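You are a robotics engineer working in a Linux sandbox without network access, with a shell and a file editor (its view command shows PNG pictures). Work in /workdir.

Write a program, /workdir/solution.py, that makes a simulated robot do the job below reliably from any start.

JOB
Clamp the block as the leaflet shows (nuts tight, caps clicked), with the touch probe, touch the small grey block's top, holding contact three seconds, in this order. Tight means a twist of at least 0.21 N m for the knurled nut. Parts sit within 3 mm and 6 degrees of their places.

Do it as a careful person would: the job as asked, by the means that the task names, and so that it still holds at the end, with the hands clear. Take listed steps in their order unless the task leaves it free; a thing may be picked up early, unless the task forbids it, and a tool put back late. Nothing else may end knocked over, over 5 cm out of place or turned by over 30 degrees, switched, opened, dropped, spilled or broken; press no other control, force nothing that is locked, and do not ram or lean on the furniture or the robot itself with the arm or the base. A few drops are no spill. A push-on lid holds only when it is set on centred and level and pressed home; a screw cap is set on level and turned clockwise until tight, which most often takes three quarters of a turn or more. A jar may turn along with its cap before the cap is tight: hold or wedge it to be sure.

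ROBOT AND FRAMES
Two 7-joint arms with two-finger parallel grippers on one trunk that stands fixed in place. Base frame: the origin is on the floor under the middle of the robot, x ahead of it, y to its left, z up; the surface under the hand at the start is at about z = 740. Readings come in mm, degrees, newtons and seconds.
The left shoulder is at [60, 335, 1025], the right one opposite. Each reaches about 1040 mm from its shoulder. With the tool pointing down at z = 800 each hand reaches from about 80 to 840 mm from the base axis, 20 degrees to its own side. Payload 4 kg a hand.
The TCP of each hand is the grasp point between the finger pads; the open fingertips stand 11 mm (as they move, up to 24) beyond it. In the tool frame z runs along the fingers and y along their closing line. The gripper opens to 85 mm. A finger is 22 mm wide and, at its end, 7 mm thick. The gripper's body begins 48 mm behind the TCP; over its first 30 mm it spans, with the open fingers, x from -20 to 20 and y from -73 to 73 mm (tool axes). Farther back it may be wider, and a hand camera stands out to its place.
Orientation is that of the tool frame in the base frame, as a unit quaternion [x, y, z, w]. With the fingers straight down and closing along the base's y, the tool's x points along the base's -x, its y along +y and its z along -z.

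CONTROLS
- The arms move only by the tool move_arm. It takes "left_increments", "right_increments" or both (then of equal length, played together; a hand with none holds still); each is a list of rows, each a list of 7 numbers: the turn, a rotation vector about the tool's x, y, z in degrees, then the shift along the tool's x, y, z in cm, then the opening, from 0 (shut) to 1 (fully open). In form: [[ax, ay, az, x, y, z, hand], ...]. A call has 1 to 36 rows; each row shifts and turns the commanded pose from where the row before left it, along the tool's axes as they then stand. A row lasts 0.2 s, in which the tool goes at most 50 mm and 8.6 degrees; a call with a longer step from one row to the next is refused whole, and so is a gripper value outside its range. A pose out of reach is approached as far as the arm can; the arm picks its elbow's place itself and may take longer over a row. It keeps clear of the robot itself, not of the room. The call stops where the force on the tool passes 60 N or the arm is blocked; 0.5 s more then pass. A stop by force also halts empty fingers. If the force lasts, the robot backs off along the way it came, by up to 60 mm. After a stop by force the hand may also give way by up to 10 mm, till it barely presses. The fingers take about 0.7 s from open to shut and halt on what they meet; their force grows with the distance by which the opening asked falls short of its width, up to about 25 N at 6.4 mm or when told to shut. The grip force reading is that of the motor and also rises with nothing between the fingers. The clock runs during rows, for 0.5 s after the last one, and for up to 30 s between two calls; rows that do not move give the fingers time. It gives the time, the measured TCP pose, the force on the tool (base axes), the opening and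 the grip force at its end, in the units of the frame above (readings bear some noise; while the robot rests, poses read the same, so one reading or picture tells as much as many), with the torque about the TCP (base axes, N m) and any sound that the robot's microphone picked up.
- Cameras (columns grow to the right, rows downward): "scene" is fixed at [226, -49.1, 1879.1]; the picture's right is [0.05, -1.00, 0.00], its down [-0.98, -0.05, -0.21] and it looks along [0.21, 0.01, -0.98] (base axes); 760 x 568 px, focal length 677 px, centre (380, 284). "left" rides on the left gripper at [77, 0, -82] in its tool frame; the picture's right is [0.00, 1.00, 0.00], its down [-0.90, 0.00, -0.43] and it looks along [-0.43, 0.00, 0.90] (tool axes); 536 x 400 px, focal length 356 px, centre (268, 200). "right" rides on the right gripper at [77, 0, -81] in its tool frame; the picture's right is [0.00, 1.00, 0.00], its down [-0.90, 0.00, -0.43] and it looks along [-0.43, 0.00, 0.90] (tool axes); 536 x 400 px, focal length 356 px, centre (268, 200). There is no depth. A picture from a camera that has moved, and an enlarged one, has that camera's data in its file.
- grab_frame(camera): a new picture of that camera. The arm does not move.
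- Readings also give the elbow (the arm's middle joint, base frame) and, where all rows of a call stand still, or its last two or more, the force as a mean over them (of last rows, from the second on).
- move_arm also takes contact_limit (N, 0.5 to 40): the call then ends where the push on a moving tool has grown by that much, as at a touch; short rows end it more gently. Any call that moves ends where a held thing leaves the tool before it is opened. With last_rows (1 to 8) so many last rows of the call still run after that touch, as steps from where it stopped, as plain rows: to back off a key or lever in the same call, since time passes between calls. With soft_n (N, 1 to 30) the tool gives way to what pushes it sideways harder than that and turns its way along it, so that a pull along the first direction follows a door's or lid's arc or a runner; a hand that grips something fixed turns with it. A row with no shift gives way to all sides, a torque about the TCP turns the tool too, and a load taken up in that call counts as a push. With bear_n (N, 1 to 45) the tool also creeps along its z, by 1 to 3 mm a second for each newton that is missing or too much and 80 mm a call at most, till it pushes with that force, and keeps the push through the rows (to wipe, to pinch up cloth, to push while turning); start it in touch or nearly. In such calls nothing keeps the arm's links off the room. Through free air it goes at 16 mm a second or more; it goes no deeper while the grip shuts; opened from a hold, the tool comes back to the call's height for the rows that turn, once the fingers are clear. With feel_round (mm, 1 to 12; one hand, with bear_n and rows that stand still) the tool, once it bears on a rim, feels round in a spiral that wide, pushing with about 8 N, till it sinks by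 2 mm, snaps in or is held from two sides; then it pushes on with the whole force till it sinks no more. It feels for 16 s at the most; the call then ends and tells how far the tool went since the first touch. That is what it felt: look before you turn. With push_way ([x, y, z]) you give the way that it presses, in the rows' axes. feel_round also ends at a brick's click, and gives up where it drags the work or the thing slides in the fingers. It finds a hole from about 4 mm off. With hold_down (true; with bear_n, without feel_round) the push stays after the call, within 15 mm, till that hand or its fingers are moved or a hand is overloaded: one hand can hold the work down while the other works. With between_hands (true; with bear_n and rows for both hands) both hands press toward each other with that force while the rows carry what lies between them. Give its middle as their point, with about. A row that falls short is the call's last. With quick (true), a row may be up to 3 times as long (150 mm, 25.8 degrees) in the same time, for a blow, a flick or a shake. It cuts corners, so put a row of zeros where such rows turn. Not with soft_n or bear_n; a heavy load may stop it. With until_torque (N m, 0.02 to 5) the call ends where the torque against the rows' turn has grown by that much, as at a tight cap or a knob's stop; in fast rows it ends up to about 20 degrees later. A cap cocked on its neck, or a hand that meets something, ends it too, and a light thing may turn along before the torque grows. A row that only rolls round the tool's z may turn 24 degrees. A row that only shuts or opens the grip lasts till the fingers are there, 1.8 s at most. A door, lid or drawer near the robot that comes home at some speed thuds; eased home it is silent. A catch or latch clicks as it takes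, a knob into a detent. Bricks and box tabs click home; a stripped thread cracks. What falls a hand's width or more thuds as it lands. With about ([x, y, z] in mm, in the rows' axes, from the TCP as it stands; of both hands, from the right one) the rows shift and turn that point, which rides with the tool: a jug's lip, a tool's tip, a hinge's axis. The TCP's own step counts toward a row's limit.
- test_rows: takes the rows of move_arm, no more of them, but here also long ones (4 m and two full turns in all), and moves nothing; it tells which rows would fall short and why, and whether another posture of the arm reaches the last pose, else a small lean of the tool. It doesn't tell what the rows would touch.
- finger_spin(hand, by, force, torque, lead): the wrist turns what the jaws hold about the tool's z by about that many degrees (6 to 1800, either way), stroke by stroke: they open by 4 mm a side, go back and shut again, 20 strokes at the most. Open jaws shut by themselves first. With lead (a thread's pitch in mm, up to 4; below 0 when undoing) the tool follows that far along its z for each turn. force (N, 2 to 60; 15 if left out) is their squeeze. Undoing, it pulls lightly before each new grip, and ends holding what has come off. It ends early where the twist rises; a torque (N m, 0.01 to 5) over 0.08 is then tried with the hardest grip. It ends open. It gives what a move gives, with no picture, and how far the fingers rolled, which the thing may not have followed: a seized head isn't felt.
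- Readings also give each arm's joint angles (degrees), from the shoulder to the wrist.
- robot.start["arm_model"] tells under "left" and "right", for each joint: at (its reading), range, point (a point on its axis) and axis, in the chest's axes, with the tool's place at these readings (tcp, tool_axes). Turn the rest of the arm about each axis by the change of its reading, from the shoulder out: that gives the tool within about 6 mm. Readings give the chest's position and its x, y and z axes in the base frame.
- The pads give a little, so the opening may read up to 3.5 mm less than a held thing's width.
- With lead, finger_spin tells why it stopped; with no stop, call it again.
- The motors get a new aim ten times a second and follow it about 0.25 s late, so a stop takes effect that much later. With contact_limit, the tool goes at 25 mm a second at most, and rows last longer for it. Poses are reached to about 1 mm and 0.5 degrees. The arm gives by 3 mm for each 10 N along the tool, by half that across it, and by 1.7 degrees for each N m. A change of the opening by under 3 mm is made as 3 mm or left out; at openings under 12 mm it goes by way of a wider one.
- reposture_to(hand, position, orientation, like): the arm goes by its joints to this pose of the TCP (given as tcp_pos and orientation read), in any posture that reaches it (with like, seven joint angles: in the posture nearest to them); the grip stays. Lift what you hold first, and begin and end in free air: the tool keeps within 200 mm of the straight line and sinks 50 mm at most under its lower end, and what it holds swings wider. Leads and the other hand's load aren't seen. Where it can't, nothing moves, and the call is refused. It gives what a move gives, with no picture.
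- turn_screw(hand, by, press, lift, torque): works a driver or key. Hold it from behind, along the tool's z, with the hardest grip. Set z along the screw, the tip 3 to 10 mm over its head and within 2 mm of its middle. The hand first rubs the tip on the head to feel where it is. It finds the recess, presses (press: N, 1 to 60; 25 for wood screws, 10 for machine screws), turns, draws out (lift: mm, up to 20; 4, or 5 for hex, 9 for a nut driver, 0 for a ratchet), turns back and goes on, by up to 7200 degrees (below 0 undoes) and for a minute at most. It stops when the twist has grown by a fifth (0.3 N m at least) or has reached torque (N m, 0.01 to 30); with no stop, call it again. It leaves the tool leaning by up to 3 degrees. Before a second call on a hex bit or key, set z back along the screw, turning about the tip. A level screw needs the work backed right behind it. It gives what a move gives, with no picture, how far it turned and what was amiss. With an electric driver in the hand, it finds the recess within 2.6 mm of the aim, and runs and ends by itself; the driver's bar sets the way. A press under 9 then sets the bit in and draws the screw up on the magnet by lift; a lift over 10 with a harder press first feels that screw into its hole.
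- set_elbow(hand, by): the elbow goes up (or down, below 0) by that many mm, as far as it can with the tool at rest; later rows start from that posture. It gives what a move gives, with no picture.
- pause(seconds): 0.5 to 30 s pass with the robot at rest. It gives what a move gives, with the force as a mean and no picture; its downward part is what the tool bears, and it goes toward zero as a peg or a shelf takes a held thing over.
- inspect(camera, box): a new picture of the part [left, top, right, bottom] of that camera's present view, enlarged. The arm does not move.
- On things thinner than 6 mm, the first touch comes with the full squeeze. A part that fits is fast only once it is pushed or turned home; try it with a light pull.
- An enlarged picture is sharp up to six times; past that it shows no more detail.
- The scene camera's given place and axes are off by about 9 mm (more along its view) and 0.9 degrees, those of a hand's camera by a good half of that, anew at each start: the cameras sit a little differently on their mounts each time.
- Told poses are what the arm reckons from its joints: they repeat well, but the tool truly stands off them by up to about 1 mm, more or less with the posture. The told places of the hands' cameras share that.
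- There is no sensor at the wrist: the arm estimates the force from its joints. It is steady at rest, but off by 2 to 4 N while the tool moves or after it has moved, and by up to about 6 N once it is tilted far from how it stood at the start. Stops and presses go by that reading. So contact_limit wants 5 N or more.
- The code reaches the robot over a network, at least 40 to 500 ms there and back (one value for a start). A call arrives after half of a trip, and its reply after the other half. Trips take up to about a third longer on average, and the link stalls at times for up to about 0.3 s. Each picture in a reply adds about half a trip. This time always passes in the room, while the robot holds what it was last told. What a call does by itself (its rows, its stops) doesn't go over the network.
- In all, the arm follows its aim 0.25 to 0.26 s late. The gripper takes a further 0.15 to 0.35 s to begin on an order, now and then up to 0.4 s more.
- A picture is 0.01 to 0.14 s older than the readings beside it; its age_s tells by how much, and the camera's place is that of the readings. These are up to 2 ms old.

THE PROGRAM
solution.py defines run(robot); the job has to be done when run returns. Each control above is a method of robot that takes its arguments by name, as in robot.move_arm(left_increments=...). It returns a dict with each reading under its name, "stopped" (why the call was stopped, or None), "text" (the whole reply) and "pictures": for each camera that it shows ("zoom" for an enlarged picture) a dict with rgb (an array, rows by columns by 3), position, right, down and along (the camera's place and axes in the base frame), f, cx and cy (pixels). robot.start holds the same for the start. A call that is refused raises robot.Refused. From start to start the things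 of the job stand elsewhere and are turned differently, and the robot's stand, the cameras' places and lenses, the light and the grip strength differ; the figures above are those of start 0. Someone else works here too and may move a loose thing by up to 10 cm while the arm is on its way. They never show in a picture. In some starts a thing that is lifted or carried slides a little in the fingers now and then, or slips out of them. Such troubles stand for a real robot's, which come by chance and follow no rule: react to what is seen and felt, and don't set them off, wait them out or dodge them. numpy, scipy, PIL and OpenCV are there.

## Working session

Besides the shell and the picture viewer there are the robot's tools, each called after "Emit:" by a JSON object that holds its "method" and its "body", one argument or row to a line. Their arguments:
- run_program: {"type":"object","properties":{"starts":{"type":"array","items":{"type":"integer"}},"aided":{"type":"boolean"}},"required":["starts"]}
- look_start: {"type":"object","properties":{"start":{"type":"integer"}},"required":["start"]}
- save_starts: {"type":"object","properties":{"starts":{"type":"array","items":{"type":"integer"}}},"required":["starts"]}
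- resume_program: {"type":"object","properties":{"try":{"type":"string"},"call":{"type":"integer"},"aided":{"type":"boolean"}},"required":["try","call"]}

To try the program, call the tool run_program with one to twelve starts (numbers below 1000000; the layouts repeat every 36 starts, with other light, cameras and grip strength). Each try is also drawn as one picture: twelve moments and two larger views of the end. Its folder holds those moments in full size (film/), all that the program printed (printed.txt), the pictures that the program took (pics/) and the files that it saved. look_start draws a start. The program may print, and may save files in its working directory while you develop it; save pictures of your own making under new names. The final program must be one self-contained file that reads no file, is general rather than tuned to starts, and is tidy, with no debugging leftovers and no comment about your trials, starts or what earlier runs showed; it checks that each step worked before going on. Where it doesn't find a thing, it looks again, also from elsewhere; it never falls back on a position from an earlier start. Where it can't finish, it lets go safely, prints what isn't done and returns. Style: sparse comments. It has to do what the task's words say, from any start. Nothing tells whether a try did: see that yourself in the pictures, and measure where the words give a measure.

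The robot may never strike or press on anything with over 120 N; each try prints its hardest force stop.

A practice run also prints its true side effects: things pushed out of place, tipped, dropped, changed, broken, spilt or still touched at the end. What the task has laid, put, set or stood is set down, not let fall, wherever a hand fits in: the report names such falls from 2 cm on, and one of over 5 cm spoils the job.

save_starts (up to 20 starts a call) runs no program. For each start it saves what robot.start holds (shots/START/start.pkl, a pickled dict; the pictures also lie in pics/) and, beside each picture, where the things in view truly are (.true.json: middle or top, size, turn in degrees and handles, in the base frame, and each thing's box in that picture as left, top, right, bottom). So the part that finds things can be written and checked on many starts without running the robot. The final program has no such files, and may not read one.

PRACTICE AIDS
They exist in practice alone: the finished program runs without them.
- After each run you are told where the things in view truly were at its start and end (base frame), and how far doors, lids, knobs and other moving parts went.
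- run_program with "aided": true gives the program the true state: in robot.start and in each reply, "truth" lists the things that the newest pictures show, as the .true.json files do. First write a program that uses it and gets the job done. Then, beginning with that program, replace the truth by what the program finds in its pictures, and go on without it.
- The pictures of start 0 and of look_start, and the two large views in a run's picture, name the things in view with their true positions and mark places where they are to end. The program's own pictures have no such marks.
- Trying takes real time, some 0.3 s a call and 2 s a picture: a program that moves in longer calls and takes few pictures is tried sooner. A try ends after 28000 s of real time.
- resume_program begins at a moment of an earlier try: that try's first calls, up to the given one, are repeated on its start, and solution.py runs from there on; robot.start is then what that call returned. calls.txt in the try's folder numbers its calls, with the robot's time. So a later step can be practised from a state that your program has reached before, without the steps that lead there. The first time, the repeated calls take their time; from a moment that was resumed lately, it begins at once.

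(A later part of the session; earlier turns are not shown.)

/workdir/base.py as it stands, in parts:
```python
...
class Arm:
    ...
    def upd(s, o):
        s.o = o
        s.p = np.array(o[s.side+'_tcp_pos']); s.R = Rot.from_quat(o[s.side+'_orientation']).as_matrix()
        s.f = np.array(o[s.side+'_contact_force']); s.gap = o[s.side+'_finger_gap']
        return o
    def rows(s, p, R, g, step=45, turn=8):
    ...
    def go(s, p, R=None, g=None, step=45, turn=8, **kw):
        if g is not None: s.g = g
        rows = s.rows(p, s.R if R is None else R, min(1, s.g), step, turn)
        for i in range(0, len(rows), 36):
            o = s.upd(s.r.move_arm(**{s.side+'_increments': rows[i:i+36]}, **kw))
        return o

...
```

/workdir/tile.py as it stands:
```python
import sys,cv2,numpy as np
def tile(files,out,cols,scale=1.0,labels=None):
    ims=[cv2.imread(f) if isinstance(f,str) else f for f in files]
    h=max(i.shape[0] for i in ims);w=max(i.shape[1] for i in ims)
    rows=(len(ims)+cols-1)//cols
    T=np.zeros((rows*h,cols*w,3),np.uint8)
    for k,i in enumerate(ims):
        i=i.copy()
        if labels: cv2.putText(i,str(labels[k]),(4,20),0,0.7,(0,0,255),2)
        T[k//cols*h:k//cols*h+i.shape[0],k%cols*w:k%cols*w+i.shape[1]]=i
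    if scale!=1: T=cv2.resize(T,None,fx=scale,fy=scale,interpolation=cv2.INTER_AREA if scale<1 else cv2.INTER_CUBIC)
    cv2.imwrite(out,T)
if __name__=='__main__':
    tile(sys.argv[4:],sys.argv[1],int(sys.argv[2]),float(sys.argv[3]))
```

View /workdir/v/a.png

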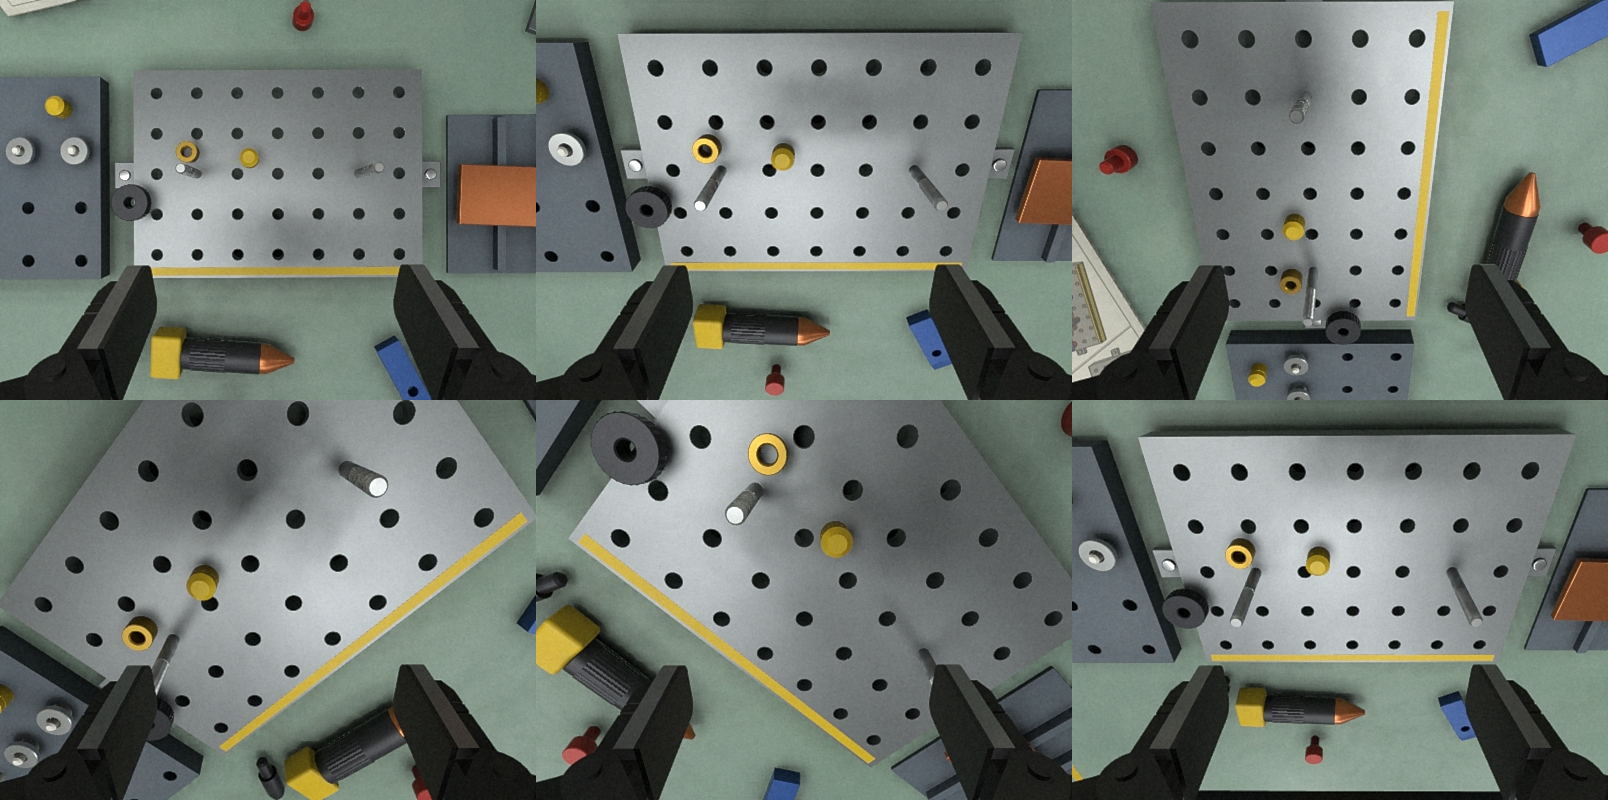

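```bash
cd /workdir; mkdir -p src; cat > src/a_geom.py <<'E'
"""Builds the clamping fixture from its leaflet, then touches the block with the probe.

Lengths are in mm and angles in degrees. A pose is a 4 x 4 matrix in the base frame.
"""
import itertools

import cv2
import numpy as np
from scipy import ndimage
from scipy.optimize import least_squares
from scipy.spatial.transform import Rotation

X, Y, Z = np.eye(3)
SIDES = ("left", "right")


def unit(v):
    return v / max(np.linalg.norm(v), 1e-12)


def turn(axis, degrees):
    x, y, z = unit(np.asarray(axis, float))
    k = np.array([[0, -z, y], [z, 0, -x], [-y, x, 0]])
    a = np.radians(degrees)
    return np.eye(3) + np.sin(a) * k + (1 - np.cos(a)) * k @ k


def from_rotvec(degrees):
    return turn(degrees, np.linalg.norm(degrees))


def to_rotvec(rot):
    return np.degrees(cv2.Rodrigues(np.ascontiguousarray(rot))[0][:, 0]) if np.trace(rot) < 2.9 else \
        np.degrees(np.array([rot[2, 1] - rot[1, 2], rot[0, 2] - rot[2, 0], rot[1, 0] - rot[0, 1]])
                   / (1 + np.trace(rot) / 3) ** 0.5 / 2 ** 0.5)


def angle(a, b):
    return np.degrees(np.arccos(np.clip(unit(a) @ unit(b), -1, 1)))


def swing(a, b):
    """The shortest rotation that takes direction a to direction b."""
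    axis = np.cross(a, b)
    if np.linalg.norm(axis) < 1e-9:
        axis = np.cross(a, X if abs(unit(a)[0]) < 0.9 else Y)
    return turn(axis, angle(a, b))


def pose(position=(0, 0, 0), rot=np.eye(3)):
    m = np.eye(4)
    m[:3, :3], m[:3, 3] = rot, position
    return m


def inverse(m):
    return pose(-m[:3, :3].T @ m[:3, 3], m[:3, :3].T)


def apply(m, points):
    return np.asarray(points, float) @ m[:3, :3].T + m[:3, 3]


def shifted(m, by):
    return pose(m[:3, 3] + by, m[:3, :3])


def nudge(six):
    return pose(six[:3], from_rotvec(np.asarray(six[3:6])))


def blend(a, b, share):
    rot = from_rotvec(share * to_rotvec(b[:3, :3] @ a[:3, :3].T)) @ a[:3, :3]
    return pose(a[:3, 3] + share * (b[:3, 3] - a[:3, 3]), rot)


def apart(a, b):
    return np.linalg.norm(a[:3, 3] - b[:3, 3]), np.linalg.norm(to_rotvec(a[:3, :3] @ b[:3, :3].T))


def heading(v):
    return np.degrees(np.arctan2(v[1], v[0]))


def wrap(degrees, period=360):
    return (degrees + period / 2) % period - period / 2


def circle(count):
    a = np.arange(count) * 2 * np.pi / count
    return np.c_[np.cos(a), np.sin(a), np.zeros(count)]


def downward(yaw):
    """Fingers straight down; yaw is the heading of the side that carries the camera."""
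    return turn(Z, yaw) @ np.diag([1.0, -1.0, -1.0])

E
python3 - <<'E'
import re
s=open('/workdir/src/a_geom.py').read()
a=s.index('def to_rotvec'); b=s.index('def angle')
s=s[:a]+'''def to_rotvec(rot):
    v = np.array([rot[2, 1] - rot[1, 2], rot[0, 2] - rot[2, 0], rot[1, 0] - rot[0, 1]]) / 2
    cos = (np.trace(rot) - 1) / 2
    if cos < -0.9:
        return Rotation.from_matrix(rot).as_rotvec(degrees=True)
    return unit(v) * np.degrees(np.arctan2(np.linalg.norm(v), cos))


'''+s[b:]
open('/workdir/src/a_geom.py','w').write(s)
E
cat > src/b_view.py <<'E'

# ---------------------------------------------------------------- pictures

class View:
    """A picture with its camera; fix is the true camera's pose in the told camera's frame."""

    def __init__(self, picture, fix=np.eye(4)):
        self.rgb = np.asarray(picture["rgb"], np.float32)
        axes = np.array([picture["right"], picture["down"], picture["along"]], float).T
        u, _, vt = np.linalg.svd(axes)
        self.told = pose(picture["position"], u @ vt)
        self.f = float(picture["f"])
        self.centre = np.array([picture["cx"], picture["cy"]], float) - 0.5
        self.size = np.array(self.rgb.shape[1::-1])
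        self.free = np.ones(self.rgb.shape[:2], np.float32)
        self.correct(fix)

    def correct(self, fix):
        self.pose = self.told @ fix
        self.eye = self.pose[:3, 3]

    def project(self, points):
        local = (np.asarray(points, float) - self.eye) @ self.pose[:3, :3]
        return self.centre + self.f * local[..., :2] / np.maximum(local[..., 2:], 1.0)

    def ray(self, pixels):
        flat = (np.asarray(pixels, float) - self.centre) / self.f
        return np.concatenate([flat, np.ones_like(flat[..., :1])], -1) @ self.pose[:3, :3].T

    def at_height(self, pixels, z):
        rays = self.ray(pixels)
        return self.eye + rays * (z - self.eye[2]) / rays[..., 2:]

    def scale(self, point):
        return self.f / ((point - self.eye) @ self.pose[:3, 2])

    def sample(self, pixels, image=None):
        image = self.rgb if image is None else image
        grid = np.asarray(pixels, np.float32)
        flat = grid if grid.ndim == 3 else grid.reshape(1, -1, 2)
        values = cv2.remap(image, flat, None, cv2.INTER_LINEAR, borderValue=0)
        return values.reshape(grid.shape[:-1] + image.shape[2:])

    def shows(self, pixels):
        return self.sample(pixels, self.free) > 0.99


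class Grid:
    """A level raster over the bench; rows run along x and columns along y."""

    def __init__(self, low, high, step):
        self.low, self.step = np.array(low, float), step
        self.shape = tuple(np.ceil((np.array(high) - self.low) / step).astype(int))

    def points(self, z):
        cells = np.stack(np.indices(self.shape), -1)
        return np.concatenate([self.low + cells * self.step, np.full(self.shape + (1,), z)], -1)

    def cell(self, xy):
        return (np.asarray(xy)[..., :2] - self.low) / self.step

    def place(self, cell):
        return self.low + np.asarray(cell) * self.step

E
cat > src/c_plate.py <<'E'

# ---------------------------------------------------------------- the fixture plate

BENCH_Z = 740.0
PLATE_THICKNESS = 18.0
PITCH = 35.0
HOLE_RADIUS = 5.3
HOLES = np.array([(i * PITCH, j * PITCH, 0) for i in range(-2, 3) for j in range(-3, 4) if (i, abs(j)) != (0, 2)])


def disc(radius):
    n = int(np.ceil(radius))
    y, x = np.mgrid[-n:n + 1, -n:n + 1]
    return (np.hypot(x, y) <= radius).astype(np.float32)


def find_plate(view, around=None):
    """The plate's pose from the lattice of its dark holes, and the share of holes that agree."""
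    z = BENCH_Z + PLATE_THICKNESS
    grid = Grid((200, -500), (950, 600), 2.0) if around is None else Grid(around[:2] - 160, around[:2] + 160, 1.5)
    pixels = view.project(grid.points(z))
    seen = view.shows(pixels).astype(np.uint8)
    light = np.log(view.sample(pixels, view.rgb.mean(2)) + 8)
    lid = cv2.morphologyEx(light, cv2.MORPH_CLOSE, disc(8 / grid.step).astype(np.uint8))
    core = disc(3 / grid.step)
    dark = np.clip(cv2.filter2D(lid - light, -1, core / core.sum()), 0, 0.6) / 0.6
    dark *= cv2.erode(seen, disc(8 / grid.step).astype(np.uint8))
    wide = cv2.dilate(dark, disc(2.2 / grid.step).astype(np.uint8))
    between = np.array([(i * PITCH, j * PITCH, 0) for i in np.arange(-1.5, 2) for j in np.arange(-2.5, 3)])
    n = int(130 / grid.step)
    best = (-1, None)
    for yaw in np.arange(-30, 30.1, 1.5):
        lattice = np.zeros((2 * n + 1, 2 * n + 1), np.float32)
        for spots, weight in ((HOLES, 1), (between, -1)):
            cells = np.round(spots @ turn(Z, yaw).T / grid.step).astype(int) + n
            lattice[cells[:, 0], cells[:, 1]] = weight / len(HOLES)
        score = cv2.filter2D((wide + dark) / 2, -1, lattice, borderType=cv2.BORDER_CONSTANT)
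        cell = np.unravel_index(score.argmax(), score.shape)
        if score[cell] > best[0]:
            best = (score[cell], pose([*grid.place(cell), z], turn(Z, yaw)))
    return best[1], best[0]


def hole_pixel(view, centre):
    """Where the rim of the hole near centre is in the picture, or None if it is covered."""
    spokes, radii = circle(24), np.arange(2.0, 9.01, 0.125)
    light = view.rgb.mean(2)
    for _ in range(3):
        pixels = view.project(centre + spokes[:, None] * radii[:, None])
        if not view.shows(pixels).all():
            return None
        profile = view.sample(pixels, light)
        slope = ndimage.gaussian_filter1d(profile, 5 / max(view.scale(centre), 1), axis=1, order=1)
        weight = np.maximum(slope - 0.6 * slope.max(1, keepdims=True), 0) + 1e-9
        rim = weight @ radii / weight.sum(1)
        fit = np.linalg.lstsq(np.c_[spokes[:, :2], np.ones(24)], rim, rcond=None)[0]
        centre = centre + [fit[0], fit[1], 0]
    rough = np.abs(rim - np.c_[spokes[:, :2], np.ones(24)] @ fit).max()
    if rough > 0.6 or abs(fit[2] - HOLE_RADIUS) > 0.8 or profile[:, :8].mean() > 0.75 * profile[:, -8:].mean():
        return None
    return view.project(centre)


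def plate_holes(view, plate):
    found = [(hole, hole_pixel(view, apply(plate, hole))) for hole in HOLES]
    found = [(hole, pixel) for hole, pixel in found if pixel is not None]
    return np.array([f[0] for f in found]).reshape(-1, 3), np.array([f[1] for f in found]).reshape(-1, 2)

E
cat > build.py <<'E'
import glob,sys
src=''.join(open(f).read() for f in sorted(glob.glob('/workdir/src/*.py')))
open('/workdir/sol.py','w').write(src)
E
python3 build.py; cat > t1.py <<'E'
from sol import *
import pickle,time
np.set_printoptions(precision=2,suppress=True,linewidth=150)
for st in (0,6):
  D=pickle.load(open(f'runs/008_start{st}/cal.pkl','rb'))
  for side in SIDES:
    obs=[];plate=None
    for s,o,pic in D:
        if s!=side: continue
        v=View(pic); t=time.time()
        p,sc=find_plate(v,None if plate is None else plate[:3,3]); plate=p
        H,U=plate_holes(v,p)
        tcp=pose(o[side+'_tcp_pos'],Rotation.from_quat(o[side+'_orientation']).as_matrix())
        m=inverse(tcp)@v.told
        if st==0 and side=='left': print(p[:3,3],heading(p[:3,0]),round(sc,2),len(H),round(time.time()-t,2),m[:3,3],to_rotvec(m[:3,:3]))
        obs.append((v,H,U))
    def res(x,each=False):
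        fix=nudge(x[:6]); P=pose(x[6:9],turn(Z,x[9])); r=[]
        for v,H,U in obs:
            v.correct(fix); r.append((v.project(apply(P,H*[x[10],x[11],1]))-U)/v.scale(P[:3,3]))
        return r if each else np.concatenate(r).ravel()
    r=least_squares(res,np.r_[np.zeros(6),plate[:3,3],0,1,1],loss='soft_l1',f_scale=.5)
    print(st,side,r.x[:10],r.x[10:]*35,np.std(r.fun))
    print(np.array([[*e.mean(0),e.std(0).mean()] for e in res(r.x,True)]).T)
E
python3 t1.py
```

```text
[544. -24. 758.] 1.5000000000000002 0.99 32 2.5 [ 76.32   0.51 -81.98] [-19.96 -19.84  88.28]
[544.5 -20.5 758. ] -1.5000000000000002 0.95 31 1.59 [ 76.27   0.88 -81.75] [-19.98 -19.88  88.39]
[540.5 -18.5 758. ] 0.0 0.99 30 1.59 [ 77.73   0.8  -81.58] [-19.84 -19.96  88.39]
[539.5 -18.  758. ] 0.0 0.83 14 1.51 [ 76.99   1.43 -81.88] [-19.89 -19.92  88.47]
[544.5 -20.5 758. ] 0.0 0.9 26 1.19 [ 75.83   0.26 -81.48] [-20.02 -19.97  88.41]
[543.5 -20.  758. ] 0.0 0.96 30 1.09 [ 76.1   -0.65 -82.1 ] [-20.1  -19.92  88.36]
[545.5 -22.5 758. ] 0.0 0.99 32 1.21 [ 76.05  -0.58 -82.44] [-19.99 -19.85  88.34]
[544.5 -20.5 758. ] 1.5000000000000002 0.96 31 1.08 [ 76.29   0.6  -81.41] [-20.01 -19.89  88.4 ]
[542. -23. 758.] 0.0 0.99 32 1.19 [ 77.8    0.92 -81.28] [-19.84 -19.96  88.38]
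[542.5 -24.  758. ] 0.0 0.99 32 1.19 [ 76.34   0.88 -82.26] [-19.97 -19.91  88.31]
0 left [ -0.05  -1.56   2.64  -0.21  -0.29  -0.19 544.62 -20.68 757.74   0.12] [35.06 35.06] 0.12038963442021515
[[ 0.06 -0.17  0.05 -0.17  0.12  0.06 -0.2   0.05 -0.    0.13]
 [-0.15 -0.06  0.03 -0.02 -0.09 -0.12  0.08  0.17  0.02  0.09]
 [ 0.03  0.05  0.05  0.03  0.03  0.09  0.05  0.06  0.06  0.04]]
0 right [ -4.65  -3.87  88.5   -2.25   1.77 -18.46 531.22 -24.51 759.69  18.79] [23.31 23.4 ] 5.911972783261627
[[ -0.28   1.28   0.26  -0.9   -8.59   2.25   0.03   1.01  -0.6   -0.04]
 [  0.05   1.35   0.97   3.7  -12.02 -20.05   0.84   1.99  -1.11  -0.25]
 [  0.67   1.82   1.4    5.02   8.37   5.06   0.91   1.9    1.05   0.66]]
6 left [ -0.77  -1.29  -8.07  -0.26  -0.45   0.31 544.39  79.48 757.69  -0.22] [34.96 34.97] 0.15683854831917374
[[-0.1  -0.11  0.14 -0.03  0.14 -0.3   0.06  0.2   0.08 -0.03]
 [-0.12 -0.02  0.24 -0.08  0.01 -0.09  0.25 -0.05  0.02 -0.11]
 [ 0.06  0.05  0.04  0.08  0.04  0.08  0.14  0.05  0.09  0.05]]
6 right [ -8.06 -13.76  85.31  -3.48   2.32 -12.27 534.74  74.95 755.9   12.36] [24.39 24.32] 6.009079011205008
[[ -0.58   2.09  -0.94  -1.86  -8.6    3.54  -0.82   1.76   0.2    0.07]
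 [ -0.08   1.7    1.59   2.31 -10.88 -18.6    1.96   0.85  -1.52  -0.4 ]
 [  0.86   1.38   1.16   5.51   8.83   5.04   1.4    1.91   1.15   0.92]]
```

```bash
cd /workdir; cat > t2.py <<'E'
from sol import *
import pickle,time
np.set_printoptions(precision=2,suppress=True,linewidth=170)
for st in (0,6):
  D=pickle.load(open(f'runs/008_start{st}/cal.pkl','rb'))
  s0=pickle.load(open(f'shots/{st}/start.pkl','rb'))
  for side in SIDES:
    A=[];b=[];Rs=[]
    for s,o,pic in D+[(side,s0,s0['pictures'][side])]:
        if s!=side: continue
        v=View(pic)
        Rt=Rotation.from_quat(o[side+'_orientation']).as_matrix(); Rs.append(to_rotvec(Rt.T@v.told[:3,:3]))
        A.append(np.c_[v.told[:3,:3],np.eye(3)]); b.append(v.told[:3,3]-o[side+'_tcp_pos'])
    A=np.concatenate(A);b=np.concatenate(b)
    x=np.linalg.lstsq(A,b,rcond=None)[0]
    Rm=from_rotvec(np.mean(Rs,0))
    print(st,side,Rm@x[:3],x[3:],np.mean(Rs,0),np.std(Rs,0)); print((A@x-b).reshape(-1,3).T)
E
python3 t2.py
```

```text
0 left [ 76.86   0.01 -81.61] [-0.61 -0.93  0.17] [-19.96 -19.93  88.37] [0.07 0.08 0.05]
[[-0.06 -0.03  0.02  0.15  0.04 -0.1  -0.16 -0.01  0.16  0.14 -0.14]
 [-0.23 -0.01  0.02  0.11  0.01 -0.05  0.11 -0.28  0.16  0.03  0.12]
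 [ 0.11  0.06  0.28 -0.03  0.22 -0.43 -0.21  0.27  0.1  -0.19 -0.18]]
0 right [ 77.09  -0.02 -81.42] [ 0.07 -0.28 -0.6 ] [-19.98 -19.92  88.36] [0.12 0.1  0.05]
[[-0.3   0.1  -0.09 -0.04  0.07  0.12  0.03 -0.11  0.05  0.03  0.14]
 [-0.07  0.11  0.   -0.16  0.21 -0.09  0.09 -0.01 -0.14  0.13 -0.08]
 [-0.07 -0.14  0.11  0.05  0.07 -0.09 -0.24  0.01  0.12  0.19 -0.01]]
6 left [ 76.88  -0.03 -81.21] [-0.35  1.15  0.55] [-20.01 -20.    88.48] [0.03 0.05 0.06]
[[-0.02 -0.27 -0.16  0.05  0.28 -0.21 -0.21  0.06  0.27  0.1   0.13]
 [-0.08  0.04  0.17 -0.38 -0.09 -0.07  0.08 -0.09  0.22  0.14  0.05]
 [ 0.01  0.25  0.14  0.16 -0.45 -0.35  0.05 -0.18  0.31  0.04  0.01]]
6 right [ 76.91   0.01 -81.25] [-0.1   0.06 -0.26] [-20.   -20.    88.45] [0.06 0.05 0.04]
[[-0.09  0.07  0.02 -0.17  0.08 -0.07 -0.18  0.08  0.14  0.09  0.02]
 [ 0.33  0.12  0.07 -0.25 -0.02 -0.14  0.02 -0.16 -0.12 -0.07  0.23]
 [-0.21 -0.18 -0.01  0.27  0.03  0.07 -0.11 -0.01  0.08 -0.16  0.22]]
```

```bash
cd /workdir; python3 - <<'E'
from sol import *
import pickle
np.set_printoptions(precision=2,suppress=True,linewidth=170)
for side in SIDES:
    M=[]
    for st in range(36):
        s0=pickle.load(open(f'shots/{st}/start.pkl','rb')); v=View(s0['pictures'][side])
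        Rt=Rotation.from_quat(s0[side+'_orientation']).as_matrix()
        M.append([*Rt.T@(v.told[:3,3]-s0[side+'_tcp_pos']),*to_rotvec(Rt.T@v.told[:3,:3]),v.f,*s0[side+'_tcp_pos'],*s0[side+'_joint angles']])
    M=np.array(M);print(M.mean(0)[:7],M.std(0)[:7]); print(M.min(0)[6:],M.max(0)[6:])
print(Rt.T@v.told[:3,:3], to_rotvec(turn(Y,-25.5)@turn(Z,90)))
E
cat > src/d_arm.py <<'E'

# ---------------------------------------------------------------- arms

CAMERA_TILT = 25.55
MOUNT = pose((77.0, 0.0, -81.4), turn(Y, -CAMERA_TILT) @ turn(Z, 90))
FULL_GAP = 85.0


def fingertip(gap):
    """How far the fingertips stand beyond the TCP at this opening."""
    return 24.4 - 57.15 + np.sqrt(57.15 ** 2 - (gap / 2 - 5.2) ** 2)


class Chain:
    """Forward and inverse kinematics of one arm."""

    def __init__(self, start, side):
        model = start["arm_model"][side]
        chest = pose(start["chest position"], np.array(start["chest axes"]).T)
        self.rest = np.array(model["at"])
        self.limits = np.array(model["range"])
        self.points = apply(chest, model["point"])
        self.axes = np.array([unit(chest[:3, :3] @ a) for a in model["axis"]])
        tool = Rotation.from_matrix(np.array(model["tool_axes"]).T).as_matrix()
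        self.tool = chest @ pose(model["tcp"], tool)
        self.cross = np.array([np.cross(np.eye(3), a) for a in self.axes])
        self.square = self.cross @ self.cross

    def forward(self, joints):
        a = np.radians(joints - self.rest)[:, None, None]
        turns = np.eye(3) + np.sin(a) * self.cross + (1 - np.cos(a)) * self.square
        rot, shift, points, axes = np.eye(3), np.zeros(3), np.empty((7, 3)), np.empty((7, 3))
        for i, point in enumerate(self.points):
            points[i], axes[i] = rot @ point + shift, rot @ self.axes[i]
            rot = rot @ turns[i]
            shift = points[i] - rot @ point
        return pose(shift, rot) @ self.tool, points, axes

    def solve(self, target, joints, swivel=None):
        """Joint angles near the given ones that reach target, or None; swivel is the wish for joint 3."""
        joints = np.array(joints, float)
        for _ in range(40):
            tool, points, axes = self.forward(joints)
            error = np.r_[(target[:3, 3] - tool[:3, 3]) / 300, np.radians(to_rotvec(target[:3, :3] @ tool[:3, :3].T))]
            jacobian = np.r_[np.cross(axes, tool[:3, 3] - points).T / 300, axes.T]
            if swivel is not None:
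                jacobian = np.r_[jacobian, [[0, 0, 0.1, 0, 0, 0, 0]]]
                error = np.r_[error, 0.1 * np.radians(swivel - joints[2])]
            if np.abs(error).max() < 1e-3:
                return joints
            step = jacobian.T @ np.linalg.solve(jacobian @ jacobian.T + 2e-4 * np.eye(len(error)), error)
            joints += np.degrees(step) * min(1, 0.5 / np.abs(step).max())
        return None

E
python3 build.py
cat > dev.py <<'E'
import sys,pickle,time
from sol import *
np.set_printoptions(precision=2,suppress=True,linewidth=170)
def keep(name,obj): pickle.dump(obj,open(name+'.pkl','wb'))
class A0:
    def __init__(s,robot,side):
        s.r=robot;s.side=side;s.ch=Chain(robot.start,side);s.upd(robot.start);s.aim=s.now.copy();s.g=min(1,s.gap/85)
    def upd(s,o):
        s.o=o;s.now=pose(o[s.side+'_tcp_pos'],Rotation.from_quat(o[s.side+'_orientation']).as_matrix());s.gap=o[s.side+'_finger_gap'];s.f=np.array(o[s.side+'_contact_force']);s.q=np.array(o[s.side+'_joint angles']);return o
    def go(s,T,g=None,step=45,tn=8,hold=0,**kw):
        if g is not None:s.g=g
        d,a=apart(s.aim,T);n=max(1,int(np.ceil(max(d/step,a/tn))))
        P=[blend(s.aim,T,i/n) for i in range(n+1)]+[T]*hold;rows=[]
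        for a,b in zip(P,P[1:]):
            m=inverse(a)@b;rows.append([float(v) for v in (*to_rotvec(m[:3,:3]),*m[:3,3]/10,s.g)])
        for i in range(0,len(rows),36):o=s.upd(s.r.move_arm(**{s.side+'_increments':rows[i:i+36]},**kw))
        s.aim=T.copy() if not o['stopped'] else s.now.copy()
        return o
    def rep(s,T):
        q=s.ch.solve(T,[0,20,0,90,0,60,0],0)
        o=s.upd(s.r.reposture_to(hand=s.side,position=[float(v) for v in T[:3,3]],orientation=[float(v) for v in Rotation.from_matrix(T[:3,:3]).as_quat()],like=[float(v) for v in q]));s.aim=T.copy();return o
    def err(s): return np.r_[s.now[:3,3]-s.aim[:3,3],to_rotvec(s.now[:3,:3]@s.aim[:3,:3].T)]
    def zoom(s,P,half):
        pic=dict(position=(s.now@MOUNT)[:3,3],right=(s.now@MOUNT)[:3,0],down=(s.now@MOUNT)[:3,1],along=(s.now@MOUNT)[:3,2],f=s.r.start['pictures'][s.side]['f'],cx=268,cy=200,rgb=np.zeros((400,536,3)))
        v=View(pic);u=v.project(P);h=half*v.scale(np.array(P));w=h*1.34
        return s.r.inspect(camera=s.side,box=[int(max(0,u[0]-w)),int(max(0,u[1]-h)),int(min(536,u[0]+w)),int(min(400,u[1]+h))])['pictures']['zoom']
def looking(t,d,yaw,lean):
    R=turn(Z,yaw)@turn(Y,lean-CAMERA_TILT)@downward(0); C=R@MOUNT[:3,:3]
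    return pose(np.array(t)-d*C[:,2],C)@inverse(MOUNT)
def truth(o):
    T=o['truth']; return T['things'] if isinstance(T,dict) else T
E
cat > solution.py <<'E'
import sys; sys.path.insert(0,'/workdir')
from dev import *
def run(robot):
    sys.stdout=open('log.txt','w')
    A={s:A0(robot,s) for s in SIDES}; T=truth(robot.start)
    w=[t for t in T if 'washer' in t['name']][0]['centre']; C=np.array([w[0]-19,w[1]-171,758.])
    A['right'].rep(looking((450,-400,740),410,0,0)); A['left'].rep(looking((450,300,740),410,0,0))
    D=[]
    for side in SIDES:
        a=A[side]
        for yaw,lean,d in [(0,0,300),(-90,25.5,260),(0,35,240),(90,25.5,260)]:
            a.go(looking(C,d,yaw,lean),hold=2); print(side,yaw,a.err(),a.q)
            D.append(('cal',side,robot.grab_frame(camera=side)['pictures'][side]))
        a.go(looking(C,300,0,0))
        if side=='left' and w[0]==564:
            for k,(dx,dy) in enumerate([(-35,35),(35,-35),(0,70),(0,-105)]):
                P=pose(C+[dx,dy,140],downward(20*k)); a.go(P); print('hover',a.err())
                for j in range(4):
                    P=shifted(P,[0,0,-5]); a.go(P,step=5); print('   down',a.err())
                a.go(P,hold=3); print('   hold',a.err())
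                for j in range(3):
                    e=a.now[:3,3]-P[:3,3]; a.go(shifted(a.aim,-e),hold=1); print('   corr',a.now[:3,3]-P[:3,3],a.err()[:3])
        seen=set()
        todo=[(t['name'],t['centre'],max(t['size'])*.5+6,t['tilt']) for t in T]+[('stud',C+[0,70,30],45,0)]
        for n,c,h,tilt in todo:
            key=(n,tilt>20)
            if key in seen or (c[1]>C[1]-60)!=(side=='left') or c[0]>C[0]+130: continue
            seen.add(key)
            sg=1 if side=='left' else -1
            for yaw,lean in [(0,0),(sg*100,60)]+([(sg*30,55)] if h>30 or tilt>20 else []):
                a.go(looking(c,250,yaw,lean),hold=2); print(n,a.err(),a.q)
                D.append((n,side,a.zoom(c,h),c))
        a.go(looking((450,400*sg,740),410,0,0))
    keep('data',D)
E
```

```text
[ 76.72   0.11 -81.55 -19.99 -19.99  88.36 355.9 ] [0.91 0.64 0.83 0.05 0.07 0.06 0.  ]
[ 355.9  415.    61.9 1008.7  -41.3  -40.5  -75.3   63.9  -25.9   74.1 -157. ] [ 355.9  537.7  419.4 1117.4  132.    34.4   86.3   93.4   40.5   93.1  166. ]
[ 76.87   0.06 -80.89 -19.98 -19.99  88.36 355.9 ] [0.48 0.22 0.83 0.06 0.07 0.06 0.  ]
[ 355.9  405.1 -439.7 1012.   -51.4   15.1  -91.5   72.3  -33.9   76.7 -155.9] [ 355.9  571.3  -95.7 1116.1   46.6   38.8   75.1   92.9   37.7   89.9  151.4]
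[[ 0.   -0.9  -0.43]
 [ 1.    0.    0.  ]
 [-0.   -0.43  0.9 ]] [-20.   -20.    88.38]
```

Emit:
{"method": "run_program", "body": {
  "starts": [6,19],
  "aided": true
}}

```text
start 6: the program ran to its end; ended at 226 s after 106 calls; force stops 0; side effects: none; picture: runs/009_start6/film.png
truly, at the start (base frame, mm): locating pin middle [362.0, 248.0, 760.0], turned -28.0 degrees; locating pin middle [405.0, 207.0, 748.0], turned -116.0 degrees; locating pin middle [474.0, 480.0, 760.0], turned 62.0 degrees; locating pin middle [469.0, 417.0, 760.0], turned -1.0 degrees; copper chill plate middle [524.0, -138.0, 755.0], turned -92.0 degrees; small grey block middle [724.0, -190.0, 771.0], turned 161.0 degrees; heel post middle [686.0, 57.0, 753.0], turned -136.0 degrees; brass bush middle [563.0, 157.0, 764.0], turned -174.0 degrees; small strap clamp middle [668.0, -279.0, 746.0], turned 36.0 degrees; thick washer middle [564.0, 251.0, 767.0], turned 90.0 degrees; heel post middle [320.0, 119.0, 753.0], turned -58.0 degrees; brass bush middle [427.0, 409.0, 746.0], turned -157.0 degrees; small strap clamp middle [359.0, -36.0, 746.0], turned 28.0 degrees; thick washer middle [564.0, 297.0, 767.0], turned 90.0 degrees; knurled nut middle [413.0, 458.0, 748.0], turned 98.0 degrees; spatter cap middle [558.0, 104.0, 766.0], turned 111.0 degrees
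truly, at the end (base frame, mm): locating pin middle [362.0, 248.0, 760.0], turned -28.0 degrees; locating pin middle [405.0, 207.0, 748.0], turned -116.0 degrees; locating pin middle [474.0, 480.0, 760.0], turned 62.0 degrees; locating pin middle [469.0, 417.0, 760.0], turned -1.0 degrees; copper chill plate middle [524.0, -138.0, 755.0], turned -92.0 degrees; small grey block middle [724.0, -190.0, 771.0], turned 161.0 degrees; heel post middle [686.0, 57.0, 753.0], turned -136.0 degrees; brass bush middle [563.0, 157.0, 764.0], turned -174.0 degrees; small strap clamp middle [668.0, -279.0, 746.0], turned 36.0 degrees; thick washer middle [564.0, 251.0, 767.0], turned 90.0 degrees; heel post middle [320.0, 119.0, 753.0], turned -58.0 degrees; brass bush middle [427.0, 409.0, 746.0], turned -157.0 degrees; small strap clamp middle [359.0, -36.0, 746.0], turned 28.0 degrees; thick washer middle [564.0, 297.0, 767.0], turned 90.0 degrees; knurled nut middle [413.0, 458.0, 748.0], turned 98.0 degrees; spatter cap middle [558.0, 104.0, 766.0], turned 111.0 degrees

start 19: the program ran to its end; ended at 149 s after 72 calls; force stops 0; side effects: none; picture: runs/009_start19/film.png
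truly, at the start (base frame, mm): locating pin middle [687.0, 117.0, 760.0], turned 29.0 degrees; locating pin middle [402.0, -52.0, 760.0], turned 63.0 degrees; locating pin middle [443.0, 286.0, 760.0], turned 43.0 degrees; locating pin middle [436.0, 331.0, 760.0], turned 138.0 degrees; copper chill plate middle [535.0, -238.0, 755.0], turned -90.0 degrees; small grey block middle [647.0, -243.0, 781.0], turned -172.0 degrees; heel post middle [450.0, -129.0, 753.0], turned 22.0 degrees; brass bush middle [426.0, -5.0, 746.0], turned -12.0 degrees; small strap clamp middle [776.0, -203.0, 746.0], turned 63.0 degrees; thick washer middle [614.0, 151.0, 767.0], turned 90.0 degrees; heel post middle [713.0, 184.0, 753.0], turned -45.0 degrees; brass bush middle [540.0, 17.0, 764.0], turned -160.0 degrees; small strap clamp middle [858.0, -274.0, 746.0], turned -107.0 degrees; thick washer middle [614.0, 197.0, 767.0], turned 90.0 degrees; knurled nut middle [476.0, 154.0, 748.0], turned 84.0 degrees; spatter cap middle [628.0, 114.0, 748.0], turned 174.0 degrees
truly, at the end (base frame, mm): locating pin middle [687.0, 117.0, 760.0], turned 29.0 degrees; locating pin middle [402.0, -52.0, 760.0], turned 63.0 degrees; locating pin middle [443.0, 286.0, 760.0], turned 43.0 degrees; copper chill plate middle [535.0, -238.0, 755.0], turned -90.0 degrees; small grey block middle [647.0, -243.0, 781.0], turned -172.0 degrees; heel post middle [450.0, -129.0, 753.0], turned 22.0 degrees; brass bush middle [426.0, -5.0, 746.0], turned -12.0 degrees; small strap clamp middle [776.0, -203.0, 746.0], turned 63.0 degrees; thick washer middle [614.0, 151.0, 767.0], turned 90.0 degrees; heel post middle [713.0, 184.0, 753.0], turned -45.0 degrees; brass bush middle [540.0, 17.0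, 764.0], turned -160.0 degrees; small strap clamp middle [858.0, -274.0, 746.0], turned -107.0 degrees; thick washer middle [614.0, 197.0, 767.0], turned 90.0 degrees; knurled nut middle [476.0, 154.0, 748.0], turned 84.0 degrees; knurled nut middle [619.0, 316.0, 754.0], turned -167.0 degrees; touch probe middle [611.0, -359.0, 753.0], turned -32.0 degrees
```

```bash
cd /workdir; cut -c1-110 runs/009_start6/log.txt | head -48; cat > t3.py <<'E'
from dev import *
from tile import tile
def calib(pics):
    obs=[];plate=None
    for pic in pics:
        v=View(pic)
        if plate is None: plate,sc=find_plate(v)
        obs.append(v)
    fix=np.eye(4)
    x=np.r_[np.zeros(6),plate[:3,3],heading(plate[:3,0])]
    for it in range(2):
        O=[]
        for v in obs:
            v.correct(nudge(x[:6]))
            p=pose(x[6:9],turn(Z,x[9]))
            if it==0:
                q,_=find_plate(v,p[:3,3]); d=q[:3,3]-p[:3,3]; d=wrap(d,35); p=pose(p[:3,3]+d,q[:3,:3])
            O.append((v,*plate_holes(v,p)))
        def res(x):
            fix=nudge(x[:6]); P=pose(x[6:9],turn(Z,x[9])); r=[]
            for v,H,U in O:
                v.correct(fix); r.append((v.project(apply(P,H))-U)/v.scale(P[:3,3]))
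            return np.concatenate(r).ravel()
        r=least_squares(res,x,loss='soft_l1',f_scale=.5); x=r.x
    print(x,np.std(r.fun),[len(o[1]) for o in O])
    return nudge(x[:6]),pose(x[6:9],turn(Z,x[9]))
if __name__=='__main__':
  for st in (6,19):
    D=pickle.load(open(f'runs/009_start{st}/data.pkl','rb'))
    F={s:calib([d[2] for d in D if d[0]=='cal' and d[1]==s]) for s in SIDES}
    keep(f'v/fix{st}',F)
    Z_=[d for d in D if d[0]!='cal']
    tile([d[2]['rgb'][...,::-1] for d in Z_],f'v/z{st}.png',7,0.53,[i for i,d in enumerate(Z_)])
E
python3 t3.py
```

```text
left 0 [ 0.06  0.   -0.55  0.09  0.01  0.14] [ 28.7  21.9 -12.6 105.   34.6  38.5 -64.3]
left -90 [ 0.3  -0.1  -0.61 -0.11  0.16  0.16] [  9.8  47.4 -41.9  71.4  30.8  72.3  38.6]
left 0 [ 0.26 -0.1  -0.24 -0.11  0.07  0.01] [ 14.9  54.4 -21.2  53.2  12.6  83.1 -31.4]
left 90 [ 0.1  -0.1  -0.11  0.03  0.08 -0.16] [  24.2   36.6    0.8   80.2   -0.5   63.4 -113.3]
hover [-0.1  -0.5   0.3  -0.34  0.23  0.  ]
   down [ 0.1  -0.5  -0.4  -0.23  0.23  0.  ]
   down [ 0.   -0.2  -0.2  -0.23  0.23  0.  ]
   down [-0.3  -0.1  -0.5  -0.23  0.23  0.  ]
   down [ 0.1   0.3  -0.2  -0.23  0.23  0.  ]
   hold [ 0.1   0.    0.   -0.23  0.11  0.  ]
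   corr [0.1 0.  0. ] [0.2 0.  0. ]
   corr [0.1 0.  0. ] [0.3 0.  0. ]
   corr [0.1 0.  0. ] [0.4 0.  0. ]
hover [ 0.5   0.2  -1.    0.07  0.25  0.15]
   down [ 0.2   0.5  -0.4   0.09  0.13  0.04]
   down [0.4  0.1  0.1  0.   0.   0.04]
   down [ 0.5   0.   -0.2  -0.02  0.11  0.04]
   down [ 0.6   0.   -0.3   0.    0.    0.04]
   hold [ 0.5   0.   -0.1   0.    0.    0.04]
   corr [ 0.5  0.  -0.1] [ 1.   0.  -0.2]
   corr [-0.8  0.2  0.1] [ 0.2  0.2 -0.1]
   corr [ 0.4 -0.3  0.3] [ 0.6 -0.1  0.2]
hover [-0.5   0.4   0.2  -0.18 -0.19  0.24]
   down [ 0.   -0.2  -0.4   0.04 -0.11 -0.01]
   down [ 0.2  -0.2  -0.7   0.11  0.04 -0.01]
   down [-0.1   0.4  -0.2   0.04 -0.11 -0.01]
   down [-0.1   0.2  -0.7   0.15 -0.07 -0.01]
   hold [ 0.    0.2  -0.5   0.04 -0.11 -0.01]
   corr [0.1 0.1 0.7] [0.1 0.3 0.2]
   corr [-0.1  0.2 -0.3] [ 0.   0.5 -0.1]
   corr [ 0.5 -0.7 -0.5] [ 0.5 -0.2 -0.6]
hover [ 0.3  -0.2  -1.    0.3   0.17  0.26]
   down [ 0.1  -0.2   0.1  -0.06  0.1   0.  ]
   down [ 0.2   0.1  -0.4   0.04  0.16  0.  ]
   down [ 0.4   0.4  -0.3   0.04  0.16  0.  ]
   down [ 0.2   0.1  -0.8   0.04  0.16  0.  ]
   hold [ 0.3   0.   -0.4  -0.06  0.1   0.  ]
   corr [0.5 0.  0.7] [0.8 0.  0.3]
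   corr [0.  0.4 0.1] [0.8 0.4 0.4]
   corr [0.  0.4 0. ] [0.8 0.8 0.4]
locating pin [ 10.56 -13.7   -1.35  -0.71   1.18   3.13] [ 33.1   0.8   0.  145.4  46.   19.1 -78.3]
locating pin [  3.27 -14.24  -2.73  -0.62   1.21   3.38] [-31.   26.3   6.7 130.7 -46.   50.8 -27.9]
locating pin [ 12.56 -11.9   -2.15  -0.65   1.54   3.38] [ 55.7  10.4  24.  138.4  37.9  15.1 -71.7]
locating pin [  5.47 -11.54  -3.83  -0.53   1.14   3.41] [-27.2  29.8  -1.5 127.7 -50.5  44.7 -34.3]
locating pin [ 8.78 -5.06 -5.57 -0.59  1.38  3.46] [ -4.1  49.1  -5.9  76.8 -12.4  80.6 -29.4]
brass bush [16.06 -2.5  -5.35 -0.62  1.29  3.27] [ 31.4  24.9   6.6 110.2  19.9  24.8 -45.9]
brass bush [ 8.47 -1.94 -7.23 -0.65  1.56  3.44] [-16.8  39.5  -5.9 100.1 -42.4  49.9 -61.1]
thick washer [ 9.96 -2.4  -7.05 -0.56  1.54  3.51] [ 14.8  21.    1.7 116.3  16.5  20.2 -31.3]
[  0.32  -1.43  -8.15  -0.26  -0.69   0.83 544.4   79.59 757.57  -0.8 ] 0.09719636472907443 [31, 32, 30, 31]
[  1.99  -0.06  -1.58   0.06  -0.02  -0.05 545.08  80.19 756.31   0.01] 0.08633682610209266 [32, 32, 30, 30]
[  5.14   0.35   0.38   0.02   0.22   0.33 595.1  -18.46 758.49   0.45] 0.10348162228111646 [32, 32, 31, 30]
[  3.29   2.17   8.     0.18   0.03  -0.44 594.83 -19.89 757.35   0.21] 0.06900966916206275 [32, 31, 27, 30]
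```

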